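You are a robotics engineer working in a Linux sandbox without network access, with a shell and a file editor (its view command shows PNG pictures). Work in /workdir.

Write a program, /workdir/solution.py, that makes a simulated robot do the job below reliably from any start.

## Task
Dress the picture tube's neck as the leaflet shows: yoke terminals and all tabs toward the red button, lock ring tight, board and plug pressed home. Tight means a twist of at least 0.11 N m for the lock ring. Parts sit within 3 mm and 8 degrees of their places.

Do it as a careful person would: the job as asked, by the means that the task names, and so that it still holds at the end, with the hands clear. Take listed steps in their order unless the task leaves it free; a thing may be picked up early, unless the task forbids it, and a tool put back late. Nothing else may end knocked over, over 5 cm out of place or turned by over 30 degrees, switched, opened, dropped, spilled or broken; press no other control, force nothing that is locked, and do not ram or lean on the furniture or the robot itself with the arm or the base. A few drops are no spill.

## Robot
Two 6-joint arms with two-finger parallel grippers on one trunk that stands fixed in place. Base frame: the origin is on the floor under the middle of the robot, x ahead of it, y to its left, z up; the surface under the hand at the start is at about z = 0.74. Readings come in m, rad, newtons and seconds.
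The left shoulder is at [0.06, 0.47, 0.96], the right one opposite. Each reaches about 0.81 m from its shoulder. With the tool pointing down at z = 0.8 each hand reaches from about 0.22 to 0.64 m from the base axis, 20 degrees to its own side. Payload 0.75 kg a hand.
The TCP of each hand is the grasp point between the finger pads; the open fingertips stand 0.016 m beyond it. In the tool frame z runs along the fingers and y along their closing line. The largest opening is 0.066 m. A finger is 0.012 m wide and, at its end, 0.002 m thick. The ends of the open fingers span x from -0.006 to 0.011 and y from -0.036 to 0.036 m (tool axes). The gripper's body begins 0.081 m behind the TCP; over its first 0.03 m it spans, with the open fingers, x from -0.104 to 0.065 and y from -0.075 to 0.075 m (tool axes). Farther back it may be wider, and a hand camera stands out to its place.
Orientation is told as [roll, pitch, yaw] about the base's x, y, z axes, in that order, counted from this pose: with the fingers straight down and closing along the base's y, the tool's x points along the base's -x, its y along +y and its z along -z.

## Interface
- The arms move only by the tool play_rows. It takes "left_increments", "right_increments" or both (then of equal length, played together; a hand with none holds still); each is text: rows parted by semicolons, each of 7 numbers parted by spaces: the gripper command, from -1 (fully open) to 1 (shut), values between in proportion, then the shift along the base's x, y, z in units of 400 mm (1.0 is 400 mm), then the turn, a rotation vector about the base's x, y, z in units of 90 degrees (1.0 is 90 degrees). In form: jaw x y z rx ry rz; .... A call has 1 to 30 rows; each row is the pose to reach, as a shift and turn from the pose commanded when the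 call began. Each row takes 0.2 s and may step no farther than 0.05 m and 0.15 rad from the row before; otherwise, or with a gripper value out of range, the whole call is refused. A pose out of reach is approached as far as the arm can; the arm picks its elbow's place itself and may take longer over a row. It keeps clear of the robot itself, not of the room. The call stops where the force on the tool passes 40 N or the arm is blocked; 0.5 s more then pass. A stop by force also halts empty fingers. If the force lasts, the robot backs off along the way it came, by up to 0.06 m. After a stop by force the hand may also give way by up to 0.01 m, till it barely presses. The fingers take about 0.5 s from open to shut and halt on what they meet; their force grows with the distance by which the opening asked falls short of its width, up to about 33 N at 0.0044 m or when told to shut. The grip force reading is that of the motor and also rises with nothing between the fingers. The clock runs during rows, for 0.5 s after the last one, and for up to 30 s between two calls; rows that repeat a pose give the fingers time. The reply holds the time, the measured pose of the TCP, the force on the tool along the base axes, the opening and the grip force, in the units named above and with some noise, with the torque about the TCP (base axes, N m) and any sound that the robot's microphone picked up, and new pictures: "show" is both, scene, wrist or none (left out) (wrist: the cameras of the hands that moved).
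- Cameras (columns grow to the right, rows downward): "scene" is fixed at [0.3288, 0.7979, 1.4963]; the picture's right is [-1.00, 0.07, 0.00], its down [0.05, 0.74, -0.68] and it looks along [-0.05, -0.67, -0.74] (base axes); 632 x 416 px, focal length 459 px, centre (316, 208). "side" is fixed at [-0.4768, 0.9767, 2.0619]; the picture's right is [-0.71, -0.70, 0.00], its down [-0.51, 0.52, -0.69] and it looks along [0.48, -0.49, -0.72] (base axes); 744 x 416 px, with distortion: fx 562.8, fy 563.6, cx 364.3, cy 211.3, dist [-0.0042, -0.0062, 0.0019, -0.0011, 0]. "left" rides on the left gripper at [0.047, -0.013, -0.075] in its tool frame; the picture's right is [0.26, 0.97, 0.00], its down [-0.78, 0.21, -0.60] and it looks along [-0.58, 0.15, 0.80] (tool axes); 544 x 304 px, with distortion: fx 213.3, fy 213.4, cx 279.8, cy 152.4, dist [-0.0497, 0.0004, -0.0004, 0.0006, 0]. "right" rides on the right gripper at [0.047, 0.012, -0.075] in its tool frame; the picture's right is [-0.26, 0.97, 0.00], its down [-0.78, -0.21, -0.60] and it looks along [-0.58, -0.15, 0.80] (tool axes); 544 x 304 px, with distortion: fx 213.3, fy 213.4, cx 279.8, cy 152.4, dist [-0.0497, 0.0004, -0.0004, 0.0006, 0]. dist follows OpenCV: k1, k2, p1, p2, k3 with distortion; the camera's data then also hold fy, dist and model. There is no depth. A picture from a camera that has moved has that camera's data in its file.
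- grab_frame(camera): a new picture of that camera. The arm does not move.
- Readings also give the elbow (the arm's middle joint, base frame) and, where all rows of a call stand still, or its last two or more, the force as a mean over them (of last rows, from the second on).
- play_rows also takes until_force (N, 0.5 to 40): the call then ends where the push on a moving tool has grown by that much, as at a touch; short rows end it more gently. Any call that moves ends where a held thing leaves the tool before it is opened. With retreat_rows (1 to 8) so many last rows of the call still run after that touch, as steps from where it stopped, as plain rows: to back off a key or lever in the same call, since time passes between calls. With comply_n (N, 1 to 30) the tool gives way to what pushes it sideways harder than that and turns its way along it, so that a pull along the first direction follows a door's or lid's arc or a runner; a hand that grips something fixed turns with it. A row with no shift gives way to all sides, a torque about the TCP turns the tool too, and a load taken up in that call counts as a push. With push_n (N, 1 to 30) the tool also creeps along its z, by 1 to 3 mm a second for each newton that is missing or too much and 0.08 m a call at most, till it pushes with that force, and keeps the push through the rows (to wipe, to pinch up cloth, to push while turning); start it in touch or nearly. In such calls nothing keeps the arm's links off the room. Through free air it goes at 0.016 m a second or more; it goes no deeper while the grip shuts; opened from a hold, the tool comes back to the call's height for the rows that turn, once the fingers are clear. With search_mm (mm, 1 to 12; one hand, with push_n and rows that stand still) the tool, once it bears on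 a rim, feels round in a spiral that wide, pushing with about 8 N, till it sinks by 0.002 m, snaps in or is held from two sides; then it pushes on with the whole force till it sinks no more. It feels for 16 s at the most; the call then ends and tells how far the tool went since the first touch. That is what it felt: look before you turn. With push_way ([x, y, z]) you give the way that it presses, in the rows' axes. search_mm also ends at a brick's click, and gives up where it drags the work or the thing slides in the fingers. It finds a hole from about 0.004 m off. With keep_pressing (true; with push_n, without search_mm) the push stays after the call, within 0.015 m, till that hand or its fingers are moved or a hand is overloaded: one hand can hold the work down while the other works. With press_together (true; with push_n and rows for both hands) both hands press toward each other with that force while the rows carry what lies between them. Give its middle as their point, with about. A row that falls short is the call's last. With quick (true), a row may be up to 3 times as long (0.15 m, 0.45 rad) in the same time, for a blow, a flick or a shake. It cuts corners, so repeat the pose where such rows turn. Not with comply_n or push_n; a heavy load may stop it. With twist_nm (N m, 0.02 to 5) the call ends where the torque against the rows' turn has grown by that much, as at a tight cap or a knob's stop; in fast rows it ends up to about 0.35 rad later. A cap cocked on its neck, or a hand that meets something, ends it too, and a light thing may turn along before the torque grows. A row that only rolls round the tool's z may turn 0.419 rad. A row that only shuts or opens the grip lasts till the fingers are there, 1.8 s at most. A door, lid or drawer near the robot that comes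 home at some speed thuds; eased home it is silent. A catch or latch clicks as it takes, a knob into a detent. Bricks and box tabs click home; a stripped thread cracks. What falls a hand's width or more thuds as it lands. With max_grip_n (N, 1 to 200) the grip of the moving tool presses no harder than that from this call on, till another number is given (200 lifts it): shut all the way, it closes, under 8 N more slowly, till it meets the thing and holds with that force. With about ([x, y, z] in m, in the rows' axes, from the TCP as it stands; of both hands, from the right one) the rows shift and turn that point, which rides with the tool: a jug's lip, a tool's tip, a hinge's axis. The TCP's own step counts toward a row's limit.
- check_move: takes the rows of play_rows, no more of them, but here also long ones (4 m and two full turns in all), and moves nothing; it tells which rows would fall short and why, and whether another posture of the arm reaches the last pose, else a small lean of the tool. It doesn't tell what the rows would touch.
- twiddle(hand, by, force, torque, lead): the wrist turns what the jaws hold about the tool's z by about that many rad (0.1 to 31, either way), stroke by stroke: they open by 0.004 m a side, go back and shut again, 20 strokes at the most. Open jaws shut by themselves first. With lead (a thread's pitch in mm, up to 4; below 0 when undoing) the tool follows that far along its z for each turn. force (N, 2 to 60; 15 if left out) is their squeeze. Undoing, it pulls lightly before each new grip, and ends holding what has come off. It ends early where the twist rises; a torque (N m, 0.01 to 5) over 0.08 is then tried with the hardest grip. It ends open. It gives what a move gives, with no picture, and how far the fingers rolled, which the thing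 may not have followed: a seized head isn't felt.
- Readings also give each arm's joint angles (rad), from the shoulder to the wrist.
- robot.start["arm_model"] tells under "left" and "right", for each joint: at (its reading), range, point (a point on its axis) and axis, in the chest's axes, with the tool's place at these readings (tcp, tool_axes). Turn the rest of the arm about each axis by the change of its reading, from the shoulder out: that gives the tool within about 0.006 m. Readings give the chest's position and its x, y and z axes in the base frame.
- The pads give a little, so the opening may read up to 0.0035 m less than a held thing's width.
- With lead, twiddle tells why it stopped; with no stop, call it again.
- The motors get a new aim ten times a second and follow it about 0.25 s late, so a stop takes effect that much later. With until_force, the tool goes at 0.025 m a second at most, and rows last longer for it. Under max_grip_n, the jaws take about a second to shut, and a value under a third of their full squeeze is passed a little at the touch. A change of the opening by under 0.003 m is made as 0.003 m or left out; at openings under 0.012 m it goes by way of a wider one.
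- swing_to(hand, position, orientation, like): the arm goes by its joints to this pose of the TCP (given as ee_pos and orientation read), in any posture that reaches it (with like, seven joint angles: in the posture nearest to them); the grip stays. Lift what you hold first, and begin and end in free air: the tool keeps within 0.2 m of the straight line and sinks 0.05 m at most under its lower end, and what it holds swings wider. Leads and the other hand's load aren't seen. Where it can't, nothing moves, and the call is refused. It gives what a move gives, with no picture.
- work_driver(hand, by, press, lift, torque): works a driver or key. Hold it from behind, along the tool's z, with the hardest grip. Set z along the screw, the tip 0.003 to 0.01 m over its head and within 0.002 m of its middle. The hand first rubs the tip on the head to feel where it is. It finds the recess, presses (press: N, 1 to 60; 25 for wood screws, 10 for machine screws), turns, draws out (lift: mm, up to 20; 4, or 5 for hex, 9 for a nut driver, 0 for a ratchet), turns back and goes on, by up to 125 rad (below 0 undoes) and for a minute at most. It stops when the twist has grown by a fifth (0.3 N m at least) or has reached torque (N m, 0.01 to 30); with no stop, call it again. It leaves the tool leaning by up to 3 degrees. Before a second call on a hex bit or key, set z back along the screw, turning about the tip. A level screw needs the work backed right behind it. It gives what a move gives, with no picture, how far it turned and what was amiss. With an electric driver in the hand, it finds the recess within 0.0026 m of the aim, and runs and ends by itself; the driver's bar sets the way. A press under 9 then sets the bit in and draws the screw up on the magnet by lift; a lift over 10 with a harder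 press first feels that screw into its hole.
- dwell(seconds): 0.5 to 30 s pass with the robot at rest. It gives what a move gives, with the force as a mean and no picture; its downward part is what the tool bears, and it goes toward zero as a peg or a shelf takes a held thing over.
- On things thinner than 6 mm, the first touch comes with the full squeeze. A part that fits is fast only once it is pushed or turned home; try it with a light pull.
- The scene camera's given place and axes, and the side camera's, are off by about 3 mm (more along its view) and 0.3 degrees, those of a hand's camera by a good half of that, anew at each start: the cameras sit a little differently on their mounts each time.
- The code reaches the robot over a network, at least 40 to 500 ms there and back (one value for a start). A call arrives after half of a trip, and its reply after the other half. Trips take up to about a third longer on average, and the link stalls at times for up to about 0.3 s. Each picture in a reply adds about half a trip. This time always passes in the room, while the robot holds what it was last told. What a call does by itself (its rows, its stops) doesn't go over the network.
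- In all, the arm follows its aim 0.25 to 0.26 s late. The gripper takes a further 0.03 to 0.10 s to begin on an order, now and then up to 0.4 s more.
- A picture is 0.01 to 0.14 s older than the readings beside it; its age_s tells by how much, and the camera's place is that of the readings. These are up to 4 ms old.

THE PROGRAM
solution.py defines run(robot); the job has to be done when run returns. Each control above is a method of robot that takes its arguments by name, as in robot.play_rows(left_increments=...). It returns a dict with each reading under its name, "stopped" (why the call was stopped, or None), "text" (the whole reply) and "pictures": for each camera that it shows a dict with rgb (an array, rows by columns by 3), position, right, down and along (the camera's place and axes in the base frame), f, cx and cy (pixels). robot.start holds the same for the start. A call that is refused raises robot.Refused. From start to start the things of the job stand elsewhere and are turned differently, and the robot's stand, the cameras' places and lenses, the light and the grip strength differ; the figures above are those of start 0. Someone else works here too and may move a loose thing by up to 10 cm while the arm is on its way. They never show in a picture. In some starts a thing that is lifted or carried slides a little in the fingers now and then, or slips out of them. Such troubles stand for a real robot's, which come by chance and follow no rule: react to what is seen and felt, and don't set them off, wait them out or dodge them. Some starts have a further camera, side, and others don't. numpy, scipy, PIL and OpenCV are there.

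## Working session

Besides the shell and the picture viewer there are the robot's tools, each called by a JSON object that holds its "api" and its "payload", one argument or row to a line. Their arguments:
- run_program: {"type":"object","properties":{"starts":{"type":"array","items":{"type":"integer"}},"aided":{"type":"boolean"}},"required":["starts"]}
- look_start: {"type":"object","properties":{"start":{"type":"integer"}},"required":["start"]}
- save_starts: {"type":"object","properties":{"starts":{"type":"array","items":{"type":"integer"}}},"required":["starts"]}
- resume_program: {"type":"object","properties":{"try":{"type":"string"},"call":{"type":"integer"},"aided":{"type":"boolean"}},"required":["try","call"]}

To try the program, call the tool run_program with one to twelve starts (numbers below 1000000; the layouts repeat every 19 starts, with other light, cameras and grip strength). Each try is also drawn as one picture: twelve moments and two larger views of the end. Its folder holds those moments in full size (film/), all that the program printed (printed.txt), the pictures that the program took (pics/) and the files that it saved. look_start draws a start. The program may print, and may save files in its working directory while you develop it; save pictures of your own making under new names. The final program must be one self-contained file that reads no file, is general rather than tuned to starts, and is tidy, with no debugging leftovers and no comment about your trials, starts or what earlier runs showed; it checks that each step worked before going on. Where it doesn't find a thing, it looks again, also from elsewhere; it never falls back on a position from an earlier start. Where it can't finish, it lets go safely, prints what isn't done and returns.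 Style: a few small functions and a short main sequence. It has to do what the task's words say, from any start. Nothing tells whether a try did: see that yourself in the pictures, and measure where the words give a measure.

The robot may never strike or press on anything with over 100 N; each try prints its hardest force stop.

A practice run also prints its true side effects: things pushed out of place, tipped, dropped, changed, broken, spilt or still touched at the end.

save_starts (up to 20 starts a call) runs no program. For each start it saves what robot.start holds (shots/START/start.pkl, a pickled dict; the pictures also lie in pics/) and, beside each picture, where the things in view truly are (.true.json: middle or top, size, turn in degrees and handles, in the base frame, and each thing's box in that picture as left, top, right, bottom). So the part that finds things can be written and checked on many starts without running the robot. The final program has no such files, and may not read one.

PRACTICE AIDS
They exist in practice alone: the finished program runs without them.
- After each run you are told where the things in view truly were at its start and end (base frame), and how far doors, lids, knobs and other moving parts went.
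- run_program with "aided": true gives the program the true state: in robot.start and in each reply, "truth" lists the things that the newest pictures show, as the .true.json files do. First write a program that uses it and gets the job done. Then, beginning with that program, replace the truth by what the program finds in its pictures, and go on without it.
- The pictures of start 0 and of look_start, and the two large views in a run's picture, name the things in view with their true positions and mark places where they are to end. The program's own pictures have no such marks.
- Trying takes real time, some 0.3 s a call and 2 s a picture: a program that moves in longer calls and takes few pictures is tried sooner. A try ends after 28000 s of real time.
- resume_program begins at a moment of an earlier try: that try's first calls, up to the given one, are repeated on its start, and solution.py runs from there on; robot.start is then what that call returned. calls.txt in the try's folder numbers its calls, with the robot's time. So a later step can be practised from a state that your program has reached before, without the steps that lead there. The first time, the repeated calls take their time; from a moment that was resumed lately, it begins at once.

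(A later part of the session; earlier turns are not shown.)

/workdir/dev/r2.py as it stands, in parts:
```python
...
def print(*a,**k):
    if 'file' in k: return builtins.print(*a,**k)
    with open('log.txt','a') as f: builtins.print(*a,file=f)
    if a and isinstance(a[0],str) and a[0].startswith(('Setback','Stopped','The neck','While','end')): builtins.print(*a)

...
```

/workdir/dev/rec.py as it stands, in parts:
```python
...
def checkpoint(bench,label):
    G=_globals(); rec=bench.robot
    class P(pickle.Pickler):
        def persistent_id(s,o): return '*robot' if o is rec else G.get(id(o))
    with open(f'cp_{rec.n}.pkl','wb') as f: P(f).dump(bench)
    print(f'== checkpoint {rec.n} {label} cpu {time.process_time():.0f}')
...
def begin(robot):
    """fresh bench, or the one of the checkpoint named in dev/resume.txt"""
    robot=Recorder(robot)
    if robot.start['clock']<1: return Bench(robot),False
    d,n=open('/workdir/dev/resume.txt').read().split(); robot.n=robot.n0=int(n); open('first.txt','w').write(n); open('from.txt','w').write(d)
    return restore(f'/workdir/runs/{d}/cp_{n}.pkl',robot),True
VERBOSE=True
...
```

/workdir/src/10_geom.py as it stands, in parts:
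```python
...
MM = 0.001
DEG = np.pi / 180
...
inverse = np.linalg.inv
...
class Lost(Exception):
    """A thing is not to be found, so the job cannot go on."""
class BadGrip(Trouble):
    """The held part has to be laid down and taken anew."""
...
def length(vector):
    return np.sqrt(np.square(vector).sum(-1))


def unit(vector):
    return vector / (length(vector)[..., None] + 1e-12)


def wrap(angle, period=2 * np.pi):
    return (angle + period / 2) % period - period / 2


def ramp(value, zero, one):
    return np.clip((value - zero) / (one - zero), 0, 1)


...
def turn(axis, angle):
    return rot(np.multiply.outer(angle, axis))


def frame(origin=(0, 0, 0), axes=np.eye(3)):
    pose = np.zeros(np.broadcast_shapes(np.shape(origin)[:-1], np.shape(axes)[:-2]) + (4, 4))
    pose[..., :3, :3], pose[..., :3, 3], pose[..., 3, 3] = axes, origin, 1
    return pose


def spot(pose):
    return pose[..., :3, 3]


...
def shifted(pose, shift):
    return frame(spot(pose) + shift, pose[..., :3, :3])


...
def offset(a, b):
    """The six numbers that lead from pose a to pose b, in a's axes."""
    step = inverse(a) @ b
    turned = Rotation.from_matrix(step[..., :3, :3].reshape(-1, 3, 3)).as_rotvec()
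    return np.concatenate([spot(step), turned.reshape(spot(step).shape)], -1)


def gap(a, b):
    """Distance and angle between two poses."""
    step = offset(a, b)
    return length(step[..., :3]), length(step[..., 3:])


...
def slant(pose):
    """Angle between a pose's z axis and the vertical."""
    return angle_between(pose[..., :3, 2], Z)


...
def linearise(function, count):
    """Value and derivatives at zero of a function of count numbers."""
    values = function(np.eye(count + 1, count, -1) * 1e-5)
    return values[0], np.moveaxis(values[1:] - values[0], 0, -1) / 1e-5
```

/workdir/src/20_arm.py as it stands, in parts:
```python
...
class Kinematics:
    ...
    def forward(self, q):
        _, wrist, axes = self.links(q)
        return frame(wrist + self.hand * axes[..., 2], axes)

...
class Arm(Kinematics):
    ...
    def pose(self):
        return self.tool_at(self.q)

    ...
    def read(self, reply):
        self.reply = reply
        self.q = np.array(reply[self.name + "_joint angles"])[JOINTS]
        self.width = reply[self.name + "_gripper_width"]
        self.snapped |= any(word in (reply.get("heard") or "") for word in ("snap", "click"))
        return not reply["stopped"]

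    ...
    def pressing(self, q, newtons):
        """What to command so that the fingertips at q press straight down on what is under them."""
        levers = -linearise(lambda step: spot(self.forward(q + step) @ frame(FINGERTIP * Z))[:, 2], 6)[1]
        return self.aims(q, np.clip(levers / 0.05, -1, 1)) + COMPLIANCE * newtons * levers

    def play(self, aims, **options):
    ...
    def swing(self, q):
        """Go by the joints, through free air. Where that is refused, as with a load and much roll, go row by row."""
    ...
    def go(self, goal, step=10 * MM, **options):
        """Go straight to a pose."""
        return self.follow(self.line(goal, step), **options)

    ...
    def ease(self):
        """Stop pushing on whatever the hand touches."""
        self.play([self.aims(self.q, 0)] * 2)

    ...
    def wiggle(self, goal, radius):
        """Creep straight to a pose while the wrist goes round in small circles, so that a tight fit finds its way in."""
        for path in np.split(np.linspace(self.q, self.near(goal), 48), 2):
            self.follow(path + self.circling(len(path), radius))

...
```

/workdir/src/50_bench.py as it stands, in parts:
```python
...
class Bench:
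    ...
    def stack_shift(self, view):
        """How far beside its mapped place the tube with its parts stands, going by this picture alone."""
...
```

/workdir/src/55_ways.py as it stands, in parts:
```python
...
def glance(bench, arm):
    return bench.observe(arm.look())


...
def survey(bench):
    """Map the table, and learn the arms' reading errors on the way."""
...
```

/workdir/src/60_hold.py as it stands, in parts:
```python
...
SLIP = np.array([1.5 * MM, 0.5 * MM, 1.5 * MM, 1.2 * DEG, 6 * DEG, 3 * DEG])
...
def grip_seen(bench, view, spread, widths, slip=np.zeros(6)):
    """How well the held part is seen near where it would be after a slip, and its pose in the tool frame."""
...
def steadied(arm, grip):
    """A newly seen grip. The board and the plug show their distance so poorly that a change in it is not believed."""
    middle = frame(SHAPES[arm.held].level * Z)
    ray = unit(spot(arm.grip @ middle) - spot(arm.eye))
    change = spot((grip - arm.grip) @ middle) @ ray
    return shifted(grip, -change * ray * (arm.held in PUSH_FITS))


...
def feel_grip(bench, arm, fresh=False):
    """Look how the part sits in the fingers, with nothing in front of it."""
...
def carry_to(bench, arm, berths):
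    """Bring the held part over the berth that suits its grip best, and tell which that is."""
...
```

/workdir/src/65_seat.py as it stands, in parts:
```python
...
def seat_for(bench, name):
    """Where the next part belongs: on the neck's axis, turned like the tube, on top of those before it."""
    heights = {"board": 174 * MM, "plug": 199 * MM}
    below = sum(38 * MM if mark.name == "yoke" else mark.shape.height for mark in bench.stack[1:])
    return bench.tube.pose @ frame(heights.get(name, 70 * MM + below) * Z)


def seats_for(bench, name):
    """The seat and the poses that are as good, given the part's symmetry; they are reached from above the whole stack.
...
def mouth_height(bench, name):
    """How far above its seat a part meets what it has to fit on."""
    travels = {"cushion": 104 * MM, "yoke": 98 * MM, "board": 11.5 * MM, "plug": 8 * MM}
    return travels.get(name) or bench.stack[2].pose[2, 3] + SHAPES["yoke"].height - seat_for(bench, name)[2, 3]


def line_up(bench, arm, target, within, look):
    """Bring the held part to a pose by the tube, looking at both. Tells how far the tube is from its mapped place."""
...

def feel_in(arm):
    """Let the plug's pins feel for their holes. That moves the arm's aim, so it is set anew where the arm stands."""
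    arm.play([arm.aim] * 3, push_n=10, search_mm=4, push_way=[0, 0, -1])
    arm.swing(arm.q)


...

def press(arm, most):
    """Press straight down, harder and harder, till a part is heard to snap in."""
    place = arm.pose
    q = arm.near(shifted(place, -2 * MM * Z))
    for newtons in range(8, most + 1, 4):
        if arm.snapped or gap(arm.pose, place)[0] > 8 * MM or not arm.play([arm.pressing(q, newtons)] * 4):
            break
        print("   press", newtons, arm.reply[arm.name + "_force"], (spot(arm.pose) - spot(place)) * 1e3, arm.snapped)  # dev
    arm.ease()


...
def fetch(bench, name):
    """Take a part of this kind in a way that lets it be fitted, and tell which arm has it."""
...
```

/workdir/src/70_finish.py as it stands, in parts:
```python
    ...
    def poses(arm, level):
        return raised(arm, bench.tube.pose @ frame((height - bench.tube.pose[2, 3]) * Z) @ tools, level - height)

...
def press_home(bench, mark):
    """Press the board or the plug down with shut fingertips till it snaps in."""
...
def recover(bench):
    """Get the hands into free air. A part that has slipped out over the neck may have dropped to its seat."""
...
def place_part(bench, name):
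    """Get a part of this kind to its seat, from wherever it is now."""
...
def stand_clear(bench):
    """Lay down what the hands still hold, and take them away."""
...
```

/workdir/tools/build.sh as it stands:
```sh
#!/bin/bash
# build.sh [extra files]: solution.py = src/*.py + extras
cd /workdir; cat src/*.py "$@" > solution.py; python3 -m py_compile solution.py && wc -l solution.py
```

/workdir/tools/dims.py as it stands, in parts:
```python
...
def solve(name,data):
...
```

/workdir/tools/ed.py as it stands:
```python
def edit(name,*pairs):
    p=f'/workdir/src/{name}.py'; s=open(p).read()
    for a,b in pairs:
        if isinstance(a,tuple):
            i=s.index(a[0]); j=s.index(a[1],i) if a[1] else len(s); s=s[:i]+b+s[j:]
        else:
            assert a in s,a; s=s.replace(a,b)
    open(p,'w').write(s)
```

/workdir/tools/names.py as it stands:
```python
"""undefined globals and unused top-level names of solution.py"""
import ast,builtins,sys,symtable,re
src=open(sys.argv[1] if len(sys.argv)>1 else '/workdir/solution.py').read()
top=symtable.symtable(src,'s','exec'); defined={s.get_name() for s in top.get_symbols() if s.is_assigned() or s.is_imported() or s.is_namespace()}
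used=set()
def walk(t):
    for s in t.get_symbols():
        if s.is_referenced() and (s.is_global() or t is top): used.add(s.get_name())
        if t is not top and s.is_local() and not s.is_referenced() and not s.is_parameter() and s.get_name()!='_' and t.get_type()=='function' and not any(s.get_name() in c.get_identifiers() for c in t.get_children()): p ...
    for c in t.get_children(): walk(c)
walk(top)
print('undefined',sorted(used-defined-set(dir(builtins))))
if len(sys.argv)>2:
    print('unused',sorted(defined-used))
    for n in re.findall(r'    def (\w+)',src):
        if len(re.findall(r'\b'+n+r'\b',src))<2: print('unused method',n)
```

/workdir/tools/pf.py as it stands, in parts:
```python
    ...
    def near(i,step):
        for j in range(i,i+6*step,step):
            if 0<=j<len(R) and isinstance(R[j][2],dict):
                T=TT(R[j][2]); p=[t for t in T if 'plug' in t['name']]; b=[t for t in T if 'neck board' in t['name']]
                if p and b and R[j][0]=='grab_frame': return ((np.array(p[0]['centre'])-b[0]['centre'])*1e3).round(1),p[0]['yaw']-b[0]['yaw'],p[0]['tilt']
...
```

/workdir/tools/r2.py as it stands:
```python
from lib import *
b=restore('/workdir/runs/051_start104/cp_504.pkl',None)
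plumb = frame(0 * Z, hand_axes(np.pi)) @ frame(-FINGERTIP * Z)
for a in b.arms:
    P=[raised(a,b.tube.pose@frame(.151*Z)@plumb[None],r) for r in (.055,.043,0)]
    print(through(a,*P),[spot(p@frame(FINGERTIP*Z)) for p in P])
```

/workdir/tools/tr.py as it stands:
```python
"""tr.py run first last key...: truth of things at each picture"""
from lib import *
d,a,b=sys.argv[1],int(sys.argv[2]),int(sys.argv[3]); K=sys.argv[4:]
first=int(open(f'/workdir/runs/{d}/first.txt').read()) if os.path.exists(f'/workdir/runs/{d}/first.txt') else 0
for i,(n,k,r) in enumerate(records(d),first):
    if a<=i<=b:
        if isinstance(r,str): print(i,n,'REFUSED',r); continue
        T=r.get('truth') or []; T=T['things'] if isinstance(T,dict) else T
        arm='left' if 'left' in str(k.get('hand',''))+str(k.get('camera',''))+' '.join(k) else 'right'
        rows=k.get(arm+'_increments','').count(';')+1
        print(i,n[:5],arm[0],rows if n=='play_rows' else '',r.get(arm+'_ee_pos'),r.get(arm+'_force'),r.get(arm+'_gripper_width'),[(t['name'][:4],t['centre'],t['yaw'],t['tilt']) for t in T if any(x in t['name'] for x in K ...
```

```bash
cd /workdir; cat > dev/x8.py <<'EOF'
def T_of(rob):
    T=rob.last.get('truth') or []; return T['things'] if isinstance(T,dict) else T
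def plug_truth(bench):
    T=T_of(bench.robot); p=[t for t in T if 'plug' in t['name']]; b=[t for t in T if 'neck board' in t['name']]
    return (*((np.array(p[0]['centre'])-b[0]['centre'])*1e3).round().astype(int).tolist(),'yaw',round(wrap(p[0]['yaw']-b[0]['yaw'],180)),'tilt',p[0]['tilt']) if p and b else None
def flat_dither(arm,newtons,radius,cycles=3,per=8):
    place=arm.pose; q0=arm.near(shifted(place,-MM*Z)); n=cycles*per
    a=np.arange(n)*2*np.pi/per; r=radius*np.minimum(np.minimum(np.arange(n)+1,n-1-np.arange(n))/3,1)
    J=linearise(lambda s: offset(arm.forward(q0),arm.forward(q0+s)),6)[1]
    R=arm.forward(q0)[:3,:3]
    d=np.column_stack([r*np.cos(a),r*np.sin(a),0*a])@R
    dq=np.linalg.solve(J,np.hstack([d,0*d]).T).T
    arm.play([arm.pressing(q0,newtons)+x for x in dq])
def run(robot):
    global VERBOSE,BENCH; VERBOSE=False
    bench,resumed=begin(robot); BENCH=bench
    try:
        if not resumed:
            survey(bench); checkpoint(bench,'board')
            place_part(bench,'board')
            if not bench.stack[-1].home: press_home(bench,bench.stack[-1])
            checkpoint(bench,'plug')
        if not any(a.held for a in bench.arms):
            for bench.setbacks in range(4):
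                try: recover(bench); arm=fetch(bench,'plug'); break
                except Trouble as t: print('Setback',t)
            checkpoint(bench,'held')
        arm=[a for a in bench.arms if a.held][0]; name='plug'; arm.snapped=False
        seats=seats_for(bench,name); seat=carry_to(bench,arm,seats)
        spin,clear=inverse(seats.poses[0,0])@seat,seats.rise.max()-6*MM
        above=lambda h: shifted(seat_for(bench,name)@spin,h*Z)
        line_up(bench,arm,lambda:above(clear),1.5*MM,feel_grip); mouth=mouth_height(bench,name)
        print('LEAN',arm.name,180-slant(arm.pose)/DEG,arm.q)
        u=unit(np.cross(arm.pose[:3,1],Z)); v=np.cross(Z,u)
        for k,(a,b) in enumerate([(0,0),(1,0),(0,1),(-1,0),(0,-1),(0,0)]):
            for method in ('flat','pre3','pre2'):
                aside=(a*u+b*v)*MM
                shift=aside+line_up(bench,arm,lambda:shifted(above(mouth+2*MM),aside),.9*MM,glance)
                out=['TRIAL',method,a,b,bench.robot.n,plug_truth(bench)]
                arm.go(shifted(above(mouth-1.5*MM),shift)@inverse(arm.grip),.5*MM,free=False); out+=['down',plug_truth(bench)]
                if method=='flat':
                    for N,r in ((5,2),(6,4),(7,6)):
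                        flat_dither(arm,N,r*MM); out+=[r,plug_truth(bench)]
                        if plug_truth(bench) and plug_truth(bench)[2]<22: break
                else:
                    arm.play([arm.pressing(arm.near(shifted(arm.pose,-MM*Z)),4)]*3); out+=['pre',plug_truth(bench)]
                    arm.play([arm.aim]*3,push_n=6,search_mm=int(method[-1]),push_way=[0,0,-1]); out+=['srch',plug_truth(bench)]
                    arm.swing(arm.q)
                print(*out,arm.snapped)
                view=glance(bench,arm)
                share,grip=grip_seen(bench,view,SLIP*[.3,.3,.3,.5,1,1],(3,2))
                miss=offset(shifted(above(mouth),bench.stack_shift(view)),arm.pose@steadied(arm,grip))
                print('      seen',miss*[1e3,1e3,1e3,57,57,57],round(share,2),'tipped %.1f'%(gap(grip,arm.grip)[1]/DEG),plug_truth(bench))
                if arm.snapped: raise Lost('snapped')
                arm.go(shifted(arm.pose,(clear-mouth+7*MM)*Z),1.5*MM)
                if plug_truth(bench) and plug_truth(bench)[2]<25: arm.wiggle(shifted(arm.pose,12*MM*Z),2*MM)
                feel_grip(bench,arm)
                if not plug_truth(bench) or plug_truth(bench)[2]<25: raise Lost('stuck')
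    except (Trouble,Lost) as trouble: print(f"Stopped: {trouble}.")
    except Overtime: print('end: overtime'); return
EOF
tools/build.sh dev/rec.py dev/x8.py; echo "053_start140 776" > dev/resume.txt; grep -c . runs/053_start140/calls.txt; grep -n REFUSED runs/053_start140/log.txt | head -3; grep -n "checkpoint" runs/053_start140/log.txt | tail -2; sed -n 770,780p runs/053_start140/calls.txt | cut -c1-150
```

```text
2276 solution.py
1152
148:REFUSED swing_to it found no way there; nothing moved
219:REFUSED swing_to it found no way there; nothing moved
240:REFUSED swing_to it found no way there; nothing moved
186:== checkpoint 726 board cpu 161
206:== checkpoint 776 plug cpu 190
770 1378.3 s play_rows
771 1379.7 s play_rows
772 1381.3 s play_rows
773 1381.3 s grab_frame
774 1383.4 s play_rows
775 1383.4 s grab_frame
776 1394.5 s play_rows
777 1395.8 s swing_to
778 1397.3 s swing_to
779 1399.6 s swing_to
780 1400.7 s swing_to
```

{"api": "resume_program", "payload": {
  "try": "053_start140",
  "call": 775,
  "aided": true
}}

```text
start 140: the program ran to its end; ended at 2042 s after 290 calls; force stops 0; side effects: pt plug is still touched; picture: runs/057_start140/film.png
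truly, at the start (base frame, m): rubber cushion middle [0.285, 0.31, 0.759], turned -90.0 degrees; deflection yoke middle [0.446, 0.496, 0.791], turned 65.0 degrees; magnet ring middle [0.365, -0.16, 0.758], turned -90.0 degrees; magnet ring middle [0.29, 0.39, 0.758], turned 90.0 degrees; spacer ring middle [0.37, 0.465, 0.757], turned -90.0 degrees; magnet ring middle [0.28, -0.085, 0.758], turned -90.0 degrees; magnet ring middle [0.28, 0.465, 0.758], turned -90.0 degrees; spacer ring middle [0.285, -0.01, 0.757], turned -90.0 degrees; magnet ring middle [0.29, -0.16, 0.758], turned 90.0 degrees; magnet ring middle [0.365, -0.085, 0.758], turned -90.0 degrees; lock ring middle [0.347, -0.008, 0.754], turned -111.0 degrees; neck board middle [0.427, 0.007, 0.76], turned -47.0 degrees; spark gap plug middle [0.51, -0.155, 0.754], turned 178.0 degrees; picture tube middle [0.375, 0.15, 0.841], turned -90.0 degrees; tube job board middle [0.44, 0.15, 0.752], turned -90.0 degrees; tube leaflet middle [0.601, 0.15, 0.881], turned -90.0 degrees
truly, at the end (base frame, m): rubber cushion middle [0.374, 0.15, 0.821], turned 47.0 degrees; deflection yoke middle [0.372, 0.151, 0.867], turned -97.0 degrees; magnet ring middle [0.369, 0.152, 0.868], turned -97.0 degrees; magnet ring middle [0.369, 0.152, 0.864], turned -97.0 degrees; spacer ring middle [0.375, 0.151, 0.882], turned 81.0 degrees; magnet ring middle [0.37, 0.152, 0.879], turned -98.0 degrees; magnet ring middle [0.369, 0.152, 0.875], turned -98.0 degrees; spacer ring middle [0.375, 0.151, 0.871], turned 83.0 degrees; magnet ring middle [0.37, 0.151, 0.89], turned -99.0 degrees; magnet ring middle [0.37, 0.151, 0.886], turned -100.0 degrees; lock ring middle [0.375, 0.151, 0.898], turned 31.0 degrees; neck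 board middle [0.375, 0.151, 0.935], turned -89.0 degrees; spark gap plug middle [0.375, 0.151, 0.973], turned 89.0 degrees; picture tube middle [0.375, 0.151, 0.841], turned -90.0 degrees; tube job board middle [0.44, 0.15, 0.752], turned -90.0 degrees; tube leaflet middle [0.601, 0.15, 0.881], turned -90.0 degrees
  0.46 -0.08]
  [1015] text: the left tool went since the first touch: [-0.0005, -0.0008, -0.0027]
TRIAL pre3 0 -1 1012 (-1, 2, 28, 'yaw', -1, 'tilt', 1) down (0, 2, 25, 'yaw', -2, 'tilt', 0) pre (0, 1, 24, 'yaw', -2, 'tilt', 0) srch (0, 1, 21, 'yaw', -1, 'tilt', 2) False
      seen [ 0.9  -0.58 -4.49  0.45 -1.25  0.7 ] 0.93 tipped 0.2 (0, 1, 22, 'yaw', -1, 'tilt', 2)
   grip [0.88] 1 0.88 [ 0.39  0.   -0.79  0.02 -0.41 -0.04] 0.019
   miss [ 0.58 -1.1   0.04 -0.21 -0.04  0.21] shift [-0.15  0.41  0.05]
   miss [ 0.59  0.51 -0.78  0.13 -0.11  0.1 ] shift [-0.25  0.85 -0.  ]
  [1029] text: the left tool went since the first touch: [0.0, -0.0003, -0.0014]
TRIAL pre2 0 -1 1026 (0, 3, 27, 'yaw', -1, 'tilt', 1) down (0, 2, 26, 'yaw', -1, 'tilt', 1) pre (-1, 3, 24, 'yaw', -1, 'tilt', 1) srch (0, 1, 23, 'yaw', -5, 'tilt', 2) False
      seen [ 0.55  0.   -1.15 -0.47 -0.94 -3.71] 0.88 tipped 0.3 (0, 2, 25, 'yaw', -5, 'tilt', 2)
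   grip [0.94] 1 0.94 [ 0.43 -0.01 -0.8   0.01 -0.35 -0.  ] 0.019
   miss [ 0.79 -0.73 -0.43  0.2  -0.1  -0.12] shift [-0.51  0.42  0.14]
   miss [-0.64 -0.31  0.53  0.26 -0.22 -0.03] shift [-0.39  0.51  0.19]
TRIAL flat 0 0 1040 (-2, 0, 29, 'yaw', -1, 'tilt', 1) down (-1, 2, 26, 'yaw', -1, 'tilt', 1) 2 (-1, 2, 24, 'yaw', -1, 'tilt', 1) 4 (0, 1, 23, 'yaw', -2, 'tilt', 2) 6 (0, 1, 23, 'yaw', -2, 'tilt', 3) False
      seen [ 0.73 -0.48 -2.94  1.92 -1.23 -0.45] 0.93 tipped 0.2 (0, 1, 23, 'yaw', -2, 'tilt', 3)
   grip [0.88] 1 0.88 [ 0.38  0.   -0.85 -0.06 -0.29  0.23] 0.019
   miss [ 0.38  0.79 -0.33  0.16  0.05  0.09] shift [-0.37  0.53  0.08]
  [1052] text: the left tool went since the first touch: [-0.0002, 0.0017, -0.0013]
TRIAL pre3 0 0 1049 (0, 2, 28, 'yaw', -1, 'tilt', 1) down (0, 1, 25, 'yaw', -1, 'tilt', 1) pre (0, 0, 24, 'yaw', -2, 'tilt', 1) srch (0, 0, 23, 'yaw', -4, 'tilt', 2) False
      seen [ 0.56 -0.27 -2.49  0.27 -1.33 -2.59] 0.93 tipped 0.4 (0, 1, 24, 'yaw', -4, 'tilt', 3)
   grip [0.88] 1 0.88 [ 0.23 -0.42 -0.18  0.09 -0.29 -0.33] 0.019
   miss [ 0.25  0.18 -0.19 -0.02 -0.06  0.22] shift [-0.33  0.29  0.13]
  [1062] text: the left tool went since the first touch: [-0.0013, 0.0015, -0.0011]
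TRIAL pre2 0 0 1059 (0, 1, 28, 'yaw', -1, 'tilt', 1) down (-1, 0, 25, 'yaw', -1, 'tilt', 1) pre (0, -1, 25, 'yaw', -1, 'tilt', 1) srch (-1, 0, 23, 'yaw', -1, 'tilt', 3) False
      seen [ 0.54  0.89 -2.23  0.25 -1.46 -0.39] 0.89 tipped 0.1 (0, 1, 24, 'yaw', -1, 'tilt', 3)
   grip [0.78] 1 0.78 [ 0.31  0.   -0.71  0.01 -0.3  -0.05] 0.019
```

```bash
cd /workdir; grep -E "LEAN|TRIAL" runs/057_start140/log.txt | sed "s/'//g; s/yaw, //g; s/tilt, //g; s/, /,/g" | cut -c1-200; grep -E "tight|stroke|tabs" runs/053_start140/log.txt | sed 's/  */ /g' | cut -c1-230; cd tools; python3 tr.py 053_start140 700 1162 yoke | grep grab | awk 'NR%8==0' | cut -c1-8,60-200; python3 tr.py 057_start140 776 1162 yoke | grep grab | awk 'NR%8==0' | cut -c1-8,60-200
```

```text
 stroke 166 True rolled 166 [1.0, -0.8, 11.8] [0.07, -0.23, 0.09] 0.0398 tip 898.1 [('defl', [0.372, 0.15, 0.867], -89.0, 0), ('lock', [0.375, 0.15, 0.903], -97.0, 0)]
 stroke 166 True rolled 165 [-0.7, 1.4, 13.3] [0.07, 0.01, 0.07] 0.0408 tip 898.9 [('defl', [0.372, 0.15, 0.867], -90.0, 0), ('lock', [0.375, 0.15, 0.902], 98.0, 0)]
 stroke 166 True rolled 165 [-2.7, 1.7, 10.8] [-0.14, -0.24, 0.11] 0.0398 tip 898.0 [('defl', [0.372, 0.15, 0.867], -90.0, 0), ('lock', [0.375, 0.15, 0.901], -68.0, 0)]
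 stroke 166 True rolled 165 [-0.5, -0.2, 10.7] [-0.11, -0.15, 0.15] 0.0408 tip 898.0 [('defl', [0.373, 0.15, 0.867], -90.0, 0), ('lock', [0.375, 0.15, 0.9], 127.0, 0)]
 stroke 166 True rolled 165 [4.1, -4.9, 13.7] [-0.03, -0.13, 0.13] 0.0395 tip 898.1 [('defl', [0.372, 0.151, 0.867], -92.0, 0), ('lock', [0.374, 0.151, 0.899], -39.0, 0)]
 stroke 166 True rolled 166 [0.1, -0.1, 12.1] [-0.09, -0.05, 0.12] 0.0408 tip 897.5 [('defl', [0.372, 0.151, 0.867], -92.0, 0), ('lock', [0.374, 0.15, 0.898], 155.0, 0)]
 stroke 166 False rolled 119 [3.3, -3.5, 2.0] [0.17, 0.12, -0.23] 0.0395 tip 898.3 [('defl', [0.373, 0.151, 0.867], -92.0, 0), ('lock', [0.375, 0.151, 0.898], 37.0, 0)]
 stroke 7 True rolled 6 [0.8, -2.0, 13.7] [0.11, 0.04, 0.13] 0.04 tip 896.6 [('defl', [0.373, 0.151, 0.867], -91.0, 0), ('lock', [0.375, 0.151, 0.898], 37.0, 0)]
 stroke 7 True rolled 6 [-2.0, 0.9, 12.3] [0.03, -0.07, 0.17] 0.0398 tip 898.0 [('defl', [0.372, 0.151, 0.867], -91.0, 0), ('lock', [0.375, 0.151, 0.898], 37.0, 0)]
 stroke 7 True rolled 7 [2.3, -3.0, 13.5] [0.13, 0.01, 0.13] 0.04 tip 897.4 [('defl', [0.372, 0.151, 0.867], -92.0, 0), ('lock', [0.375, 0.151, 0.898], 36.0, 0)]
 stroke 166 False rolled 7 [4.7, -2.9, 3.0] [0.16, 0.12, -0.2] 0.0398 tip 898.3 [('defl', [0.372, 0.151, 0.867], -96.0, 0), ('lock', [0.375, 0.151, 0.898], 31.0, 0)]
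 stroke 7 True rolled 6 [-0.6, -0.4, 13.5] [-0.01, 0.02, 0.3] 0.0408 tip 899.2 [('defl', [0.372, 0.151, 0.867], -101.0, 0), ('lock', [0.375, 0.15, 0.898], 26.0, 0)]
 tabs 0 1.0 -13.0
 tight -0.4789124370778719 10.185259919723881 [10.71 10.89 9.78 10.72 10.87 10.03 10.41 11.4 8.98 -0.16] [17, 2, 2, 0, 0, 0, 0, 0, 0, 0, 0, 1] [('defl', [0.372, 0.151, 0.867], -101.0, 0)]
 stroke -12 True rolled -12 [1.6, 0.2, 3.1] [-0.01, 0.08, -0.07] 0.0408 tip 899.5 [('defl', [0.372, 0.15, 0.867], -89.0, 0), ('lock', [0.374, 0.15, 0.898], 37.0, 0)]
 tabs 0 1.0 -1.0
 tight -0.5386283344135379 -0.9959490270026813 [-0.17 -0.29 -1.4 -0.46 -0.31 -1.15 -0.77 0.22 -2.2 -0.24] [17, 2, 2, 0, 0, 0, 0, 0, 0, 0, 0, 2] [('defl', [0.372, 0.15, 0.867], -89.0, 0)]
736 grab -89.0, 0)]  
782 grab, -89.0, 0)]  
828 grab, -89.0, 0)]  
862 grab -89.0, 0)]  
888 grab -89.0, 0)]  
926 grab -89.0, 0)]  
953 grab -89.0, 0)]  
981 grab -89.0, 0)]  
1011 gra, -89.0, 0)]  
1053 gra, -89.0, 0)]  
1082 gra, -89.0, 0)]  
1116 gra, -89.0, 0)]  
1148 gra, -89.0, 0)]  
813 grab, -97.0, 0)]  
851 grab, -97.0, 0)]  
880 grab, -97.0, 0)]  
906 grab, -97.0, 0)]  
935 grab, -97.0, 0)]  
959 grab, -97.0, 0)]  
987 grab, -97.0, 0)]  
1019 gra], -97.0, 0)]  
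1047 gra], -97.0, 0)]  grep: runs/057_start140/log.txt: No such file or directory
```

```bash
cd /workdir; grep -E "LEAN|TRIAL" runs/057_start140/printed.txt | sed "s/'//g; s/yaw, //g; s/tilt, //g; s/, /,/g" | cut -c1-200; grep -E "   grip" runs/057_start140/printed.txt | cut -c1-100 | tail -20; cat runs/057_start140/bias.txt | tail -40 | awk '{printf "%s %s %s %s | ", $1,$4,$5,$6} END{print ""}'
```

```text
LEAN left 60.20792182222404 [ 1.17  0.13  2.06 -1.25  0.98 -1.1 ]
TRIAL flat 0 0 844 (0,0,27,-1,0) down (0,-1,25,-1,0) 2 (0,-1,23,-2,1) 4 (0,-1,23,-2,1) 6 (1,0,23,-2,3) False
TRIAL pre3 0 0 861 (-1,1,27,-1,3) down (1,0,25,-1,3) pre (1,0,23,-1,3) srch (0,1,23,-1,2) False
TRIAL pre2 0 0 875 (0,1,28,-2,2) down (0,-1,25,-2,2) pre (1,-1,24,-2,2) srch (1,1,23,-2,2) False
TRIAL flat 1 0 887 (-2,2,27,-1,3) down (-2,1,25,-1,3) 2 (-2,1,24,-2,3) 4 (0,1,23,-2,1) 6 (0,1,23,-2,0) False
TRIAL pre3 1 0 899 (-2,1,27,-1,1) down (0,1,25,-1,1) pre (0,1,23,-1,1) srch (1,1,23,-5,1) False
TRIAL pre2 1 0 912 (-2,0,28,-1,2) down (-2,0,26,-1,2) pre (-2,0,24,-1,2) srch (0,0,22,0,0) False
TRIAL flat 0 1 930 (0,1,28,-1,1) down (-1,-2,26,-2,1) 2 (-1,-2,24,-2,0) 4 (-1,-3,24,-2,1) 6 (-1,-8,22,-3,1) False
TRIAL pre3 0 1 939 (-1,-1,28,-2,0) down (-1,0,26,-2,1) pre (0,1,24,-2,1) srch (0,2,23,-5,1) False
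TRIAL pre2 0 1 949 (0,-1,29,-2,0) down (0,0,25,-1,0) pre (0,0,24,-1,0) srch (0,1,23,-1,1) False
TRIAL flat -1 0 959 (0,0,28,-2,0) down (0,1,26,-1,1) 2 (0,1,23,-2,0) 4 (0,1,23,-2,1) 6 (0,1,23,-2,2) False
TRIAL pre3 -1 0 969 (1,0,28,-1,1) down (0,0,25,-2,0) pre (0,0,25,-2,1) srch (0,2,24,-1,1) False
TRIAL pre2 -1 0 980 (1,0,27,-1,0) down (0,1,25,-2,0) pre (0,1,24,-2,1) srch (0,1,22,-1,1) False
TRIAL flat 0 -1 994 (0,2,28,-1,0) down (0,3,25,-1,0) 2 (1,3,24,-2,0) 4 (0,1,23,-2,1) 6 (0,1,23,-3,2) False
TRIAL pre3 0 -1 1012 (-1,2,28,-1,1) down (0,2,25,-2,0) pre (0,1,24,-2,0) srch (0,1,21,-1,2) False
TRIAL pre2 0 -1 1026 (0,3,27,-1,1) down (0,2,26,-1,1) pre (-1,3,24,-1,1) srch (0,1,23,-5,2) False
TRIAL flat 0 0 1040 (-2,0,29,-1,1) down (-1,2,26,-1,1) 2 (-1,2,24,-1,1) 4 (0,1,23,-2,2) 6 (0,1,23,-2,3) False
TRIAL pre3 0 0 1049 (0,2,28,-1,1) down (0,1,25,-1,1) pre (0,0,24,-2,1) srch (0,0,23,-4,2) False
TRIAL pre2 0 0 1059 (0,1,28,-1,1) down (-1,0,25,-1,1) pre (0,-1,25,-1,1) srch (-1,0,23,-1,3) False
   grip [0.83] 1 0.83 [ 0.32  0.   -0.41  0.03 -0.07 -0.14] 0.019
   grip [0.75] 1 0.75 [ 0.32  0.   -0.29 -0.01 -0.05  0.04] 0.019
   grip [0.78] 1 0.78 [ 0.3   0.   -0.98 -0.01 -0.14  0.08] 0.019
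   grip [0.96] 1 0.96 [ 0.94  0.   -0.54  0.03 -0.11 -0.17] 0.019
   grip [1.] 1 1.0 [ 0.46  0.   -1.1   0.04 -0.16 -0.12] 0.019
   grip [0.89] 1 0.89 [ 0.36 -0.33 -0.34  0.02 -0.18 -0.07] 0.019
   grip [0.93] 1 0.93 [ 0.53 -0.07 -0.91  0.05 -0.16 -0.17] 0.019
   grip [0.89] 1 0.89 [ 0.37 -0.3  -0.46  0.   -0.18  0.01] 0.019
   grip [0.9] 1 0.9 [ 0.49  0.01 -0.73  0.03 -0.1  -0.05] 0.019
   grip [0.89] 1 0.89 [ 0.37 -0.06 -0.81 -0.02 -0.13  0.13] 0.019
   grip [0.9] 1 0.9 [ 0.3  -0.28 -0.46  0.02 -0.16 -0.06] 0.019
   grip [0.82] 1 0.82 [ 0.24 -0.16 -0.61  0.01 -0.13  0.02] 0.019
   grip [0.86] 1 0.86 [ 0.44  0.   -0.91 -0.01 -0.12  0.06] 0.019
   grip [0.86] 1 0.86 [ 0.28 -0.18 -0.59 -0.01 -0.14  0.11] 0.019
   grip [0.79] 1 0.79 [ 0.33 -0.13 -0.63 -0.   -0.13  0.02] 0.019
   grip [0.88] 1 0.88 [ 0.39  0.   -0.79  0.02 -0.41 -0.04] 0.019
   grip [0.94] 1 0.94 [ 0.43 -0.01 -0.8   0.01 -0.35 -0.  ] 0.019
   grip [0.88] 1 0.88 [ 0.38  0.   -0.85 -0.06 -0.29  0.23] 0.019
   grip [0.88] 1 0.88 [ 0.23 -0.42 -0.18  0.09 -0.29 -0.33] 0.019
   grip [0.78] 1 0.78 [ 0.31  0.   -0.71  0.01 -0.3  -0.05] 0.019
912 -1.18 1.13 -1.78 | 917 -1.01 1.67 -2.53 | 919 -0.54 0.34 -2.36 | 925 -1.03 0.89 -2.29 | 928 -0.95 1.14 -1.44 | 930 -0.88 1.24 -1.73 | 935 -1.98 0.71 -1.84 | 937 -1.98 0.47 -2.60 | 939 -1.58 0.85 -1.92 | 944 -1.08 1.03 -1.61 | 949 -0.75 0.50 -2.20 | 954 -0.93 0.96 -2.45 | 956 -0.75 0.91 -1.58 | 959 -1.35 0.97 -1.56 | 964 -0.95 1.22 -2.14 | 966 -0.75 0.20 -2.46 | 969 -0.51 0.32 -1.75 | 974 -0.83 1.05 -1.90 | 980 -0.60 0.72 -2.15 | 985 -0.94 1.26 -2.27 | 987 -0.92 0.81 -2.12 | 991 -1.11 0.66 -2.34 | 994 -0.45 1.41 -1.76 | 999 -1.02 1.31 -2.16 | 1001 -1.03 0.90 -2.71 | 1006 -0.72 1.45 -1.75 | 1012 -1.20 1.39 -1.88 | 1017 -0.96 1.82 -2.52 | 1019 -1.15 0.89 -2.03 | 1021 -0.80 0.30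 -1.96 | 1026 -0.81 1.71 -1.79 | 1031 -0.81 2.11 -2.20 | 1038 -1.01 0.95 -2.43 | 1040 -1.57 0.55 -2.47 | 1045 -0.84 1.84 -1.98 | 1047 -0.93 1.42 -2.60 | 1049 -0.57 1.44 -2.33 | 1054 -0.58 0.47 -2.57 | 1059 -0.46 1.04 -2.19 | 1064 -0.65 0.31 -2.23 | 
```

```bash
cd /workdir; cp -r src old/src_057; python3 - <<'EOF'
exec(open('/workdir/tools/ed.py').read())
edit('60_hold',("ray = unit(spot(arm.grip @ middle) - spot(arm.eye))","ray = unit((spot(arm.grip @ middle) - spot(arm.eye)) * [1, 0, 1])"))
edit('65_seat',(("def feel_in(arm):","def press(arm, most):"),'''def work_in(arm):
    """Press the plug down harder and harder, while it sways round in level circles and twists a little to and fro."""
    plug, phases = arm.pose @ arm.grip, np.arange(1, 17) * np.pi / 4
    radii = 3.5 * MM * ramp(abs(phases - 2 * np.pi), 2 * np.pi, 1.5 * np.pi)
    sways = frame(radii[:, None] * turn(Z, phases)[..., 0], turn(Z, 2 * DEG * np.sin(phases / 2)))
    for newtons in range(4, 29, 4):
        gone = spot(arm.pose @ arm.grip - plug)
        tools = shifted(plug, (gone[2] - MM) * Z) @ sways @ inverse(arm.grip)
        if arm.snapped or length(gone[:2]) > 5 * MM or not arm.play([arm.pressing(q, newtons) for q in arm.near(tools)]):
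            break
        print("   work", newtons, arm.reply[arm.name + "_force"], spot(arm.pose @ arm.grip - plug) * 1e3, arm.snapped, plug_truth(arm))  # dev
    arm.ease()


def enter(bench, arm, above, clear):
    """Start the held part on what it fits on. Where it catches, draw back and aim again, at last nearer and farther."""
    mouth, first = mouth_height(bench, arm.held), arm.grip
    for aside in np.outer([0, 0, 2, -2], unit(np.cross(arm.pose[:3, 1], Z))) * MM:
        shift = aside + line_up(bench, arm, lambda: shifted(above(mouth + 2 * MM), aside), 0.9 * MM, glance)
        if arm.held == "plug":
            arm.go(shifted(above(mouth - 1.5 * MM), shift) @ inverse(arm.grip), 0.5 * MM, free=False)
            print("   touch", plug_truth(arm))  # dev
            work_in(arm)
        else:
            arm.wiggle(shifted(above(mouth - 6.5 * MM), shift) @ inverse(arm.grip), 1.5 * MM)
        view = glance(bench, arm)
        share, grip = grip_seen(bench, view, SLIP * [0.3, 0.3, 0.3, 0.5, 1, 1], (3, 2))
        miss = offset(shifted(above(mouth), bench.stack_shift(view)), arm.pose @ steadied(arm, grip))
        print("   entered", miss * [1e3, 1e3, 1e3, 57, 57, 57], "share", round(share, 2), "tipped %.1f" % (gap(grip, arm.grip)[1] / DEG), arm.reply[arm.name + "_force"])  # dev
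        inside = share > 0.27 and miss[2] < -4 * MM and length(miss[3:5]) < 7 * DEG
        if arm.held == "plug":
            inside = arm.snapped or inside and miss[2] < -5 * MM and length(miss[:2]) < 3 * MM
        if inside:
            return shift
        arm.go(shifted(arm.pose, (clear - mouth - min(miss[2], -7 * MM)) * Z), 3 * MM)
        feel_grip(bench, arm)
        if gap(first, arm.grip)[1] > 6 * DEG:
            break
    raise BadGrip(f"the {arm.held} does not go on")


'''))
EOF
cat >> dev/rec.py <<'EOF'
def plug_truth(bench):
    T=bench.robot.last.get('truth') or []; T=T['things'] if isinstance(T,dict) else T
    p=[t for t in T if 'plug' in t['name']]; b=[t for t in T if 'neck board' in t['name']]
    return (*((np.array(p[0]['centre'])-b[0]['centre'])*1e3).round().astype(int).tolist(),round(wrap(p[0]['yaw']-b[0]['yaw'],180)),p[0]['tilt']) if p and b else None
EOF
cat > dev/x9.py <<'EOF'
def run(robot):
    """survey, board and plug only"""
    global VERBOSE; VERBOSE=False
    bench,resumed=begin(robot)
    ORDER_=['board','plug']
    try:
        if not resumed: survey(bench)
        for name in ORDER_[len(bench.stack)-1:]:
            checkpoint(bench,name)
            for bench.setbacks in range(6):
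                try:
                    recover(bench)
                    if bench.stack[-1].name!=name: place_part(bench,name)
                    press_home(bench,bench.stack[-1]); break
                except Trouble as t: print(f'Setback: {t}.')
        print('The neck has',[(m.name,m.home) for m in bench.stack[1:]])
    except (Trouble,Lost) as trouble: print(f"Stopped: {trouble}.")
    except Overtime: print('end: overtime'); return
    stand_clear(bench)
EOF
sed -n '/^def near/,/^$/p;/    def near/,/^$/p' src/20_arm.py; tools/build.sh dev/rec.py dev/x9.py; python3 -c "
import sys; sys.path.insert(0,'/workdir'); import solution as S, numpy as np
ph=np.arange(1,17)*np.pi/4; print(S.ramp(abs(ph-2*np.pi),2*np.pi,1.5*np.pi))"; sed -n '/import builtins/,/def truth_of/p' dev/rec.py
```

```text
    def near(self, goal):
        """The joint readings for a pose close by."""
        return self.q + wrap(self.joints_for(goal, self.q[3]) - self.q)

2249 solution.py
[ 0.5  1.   1.   1.   1.   1.   1.   1.   1.   1.   1.   1.   1.   1.   0.5 -0. ]
```

```bash
cd /workdir; python3 - <<'EOF'
s=open('dev/r2.py').read(); i=s.index('def run(robot)')
open('dev/rec.py','a').write(s[:i]); open('dev/r2.py','w').write(s[i:])
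EOF
tools/build.sh dev/rec.py dev/x9.py; python3 tools/names.py | head
```

```text
2259 solution.py
unused local __init__ z
unused local __init__ x
unused local distance local
unused local match rgb
unused local match rays
unused local genexpr image
unused local expected_edges keep
unused local missing found
unused local scenery camera
unused local examine first
```

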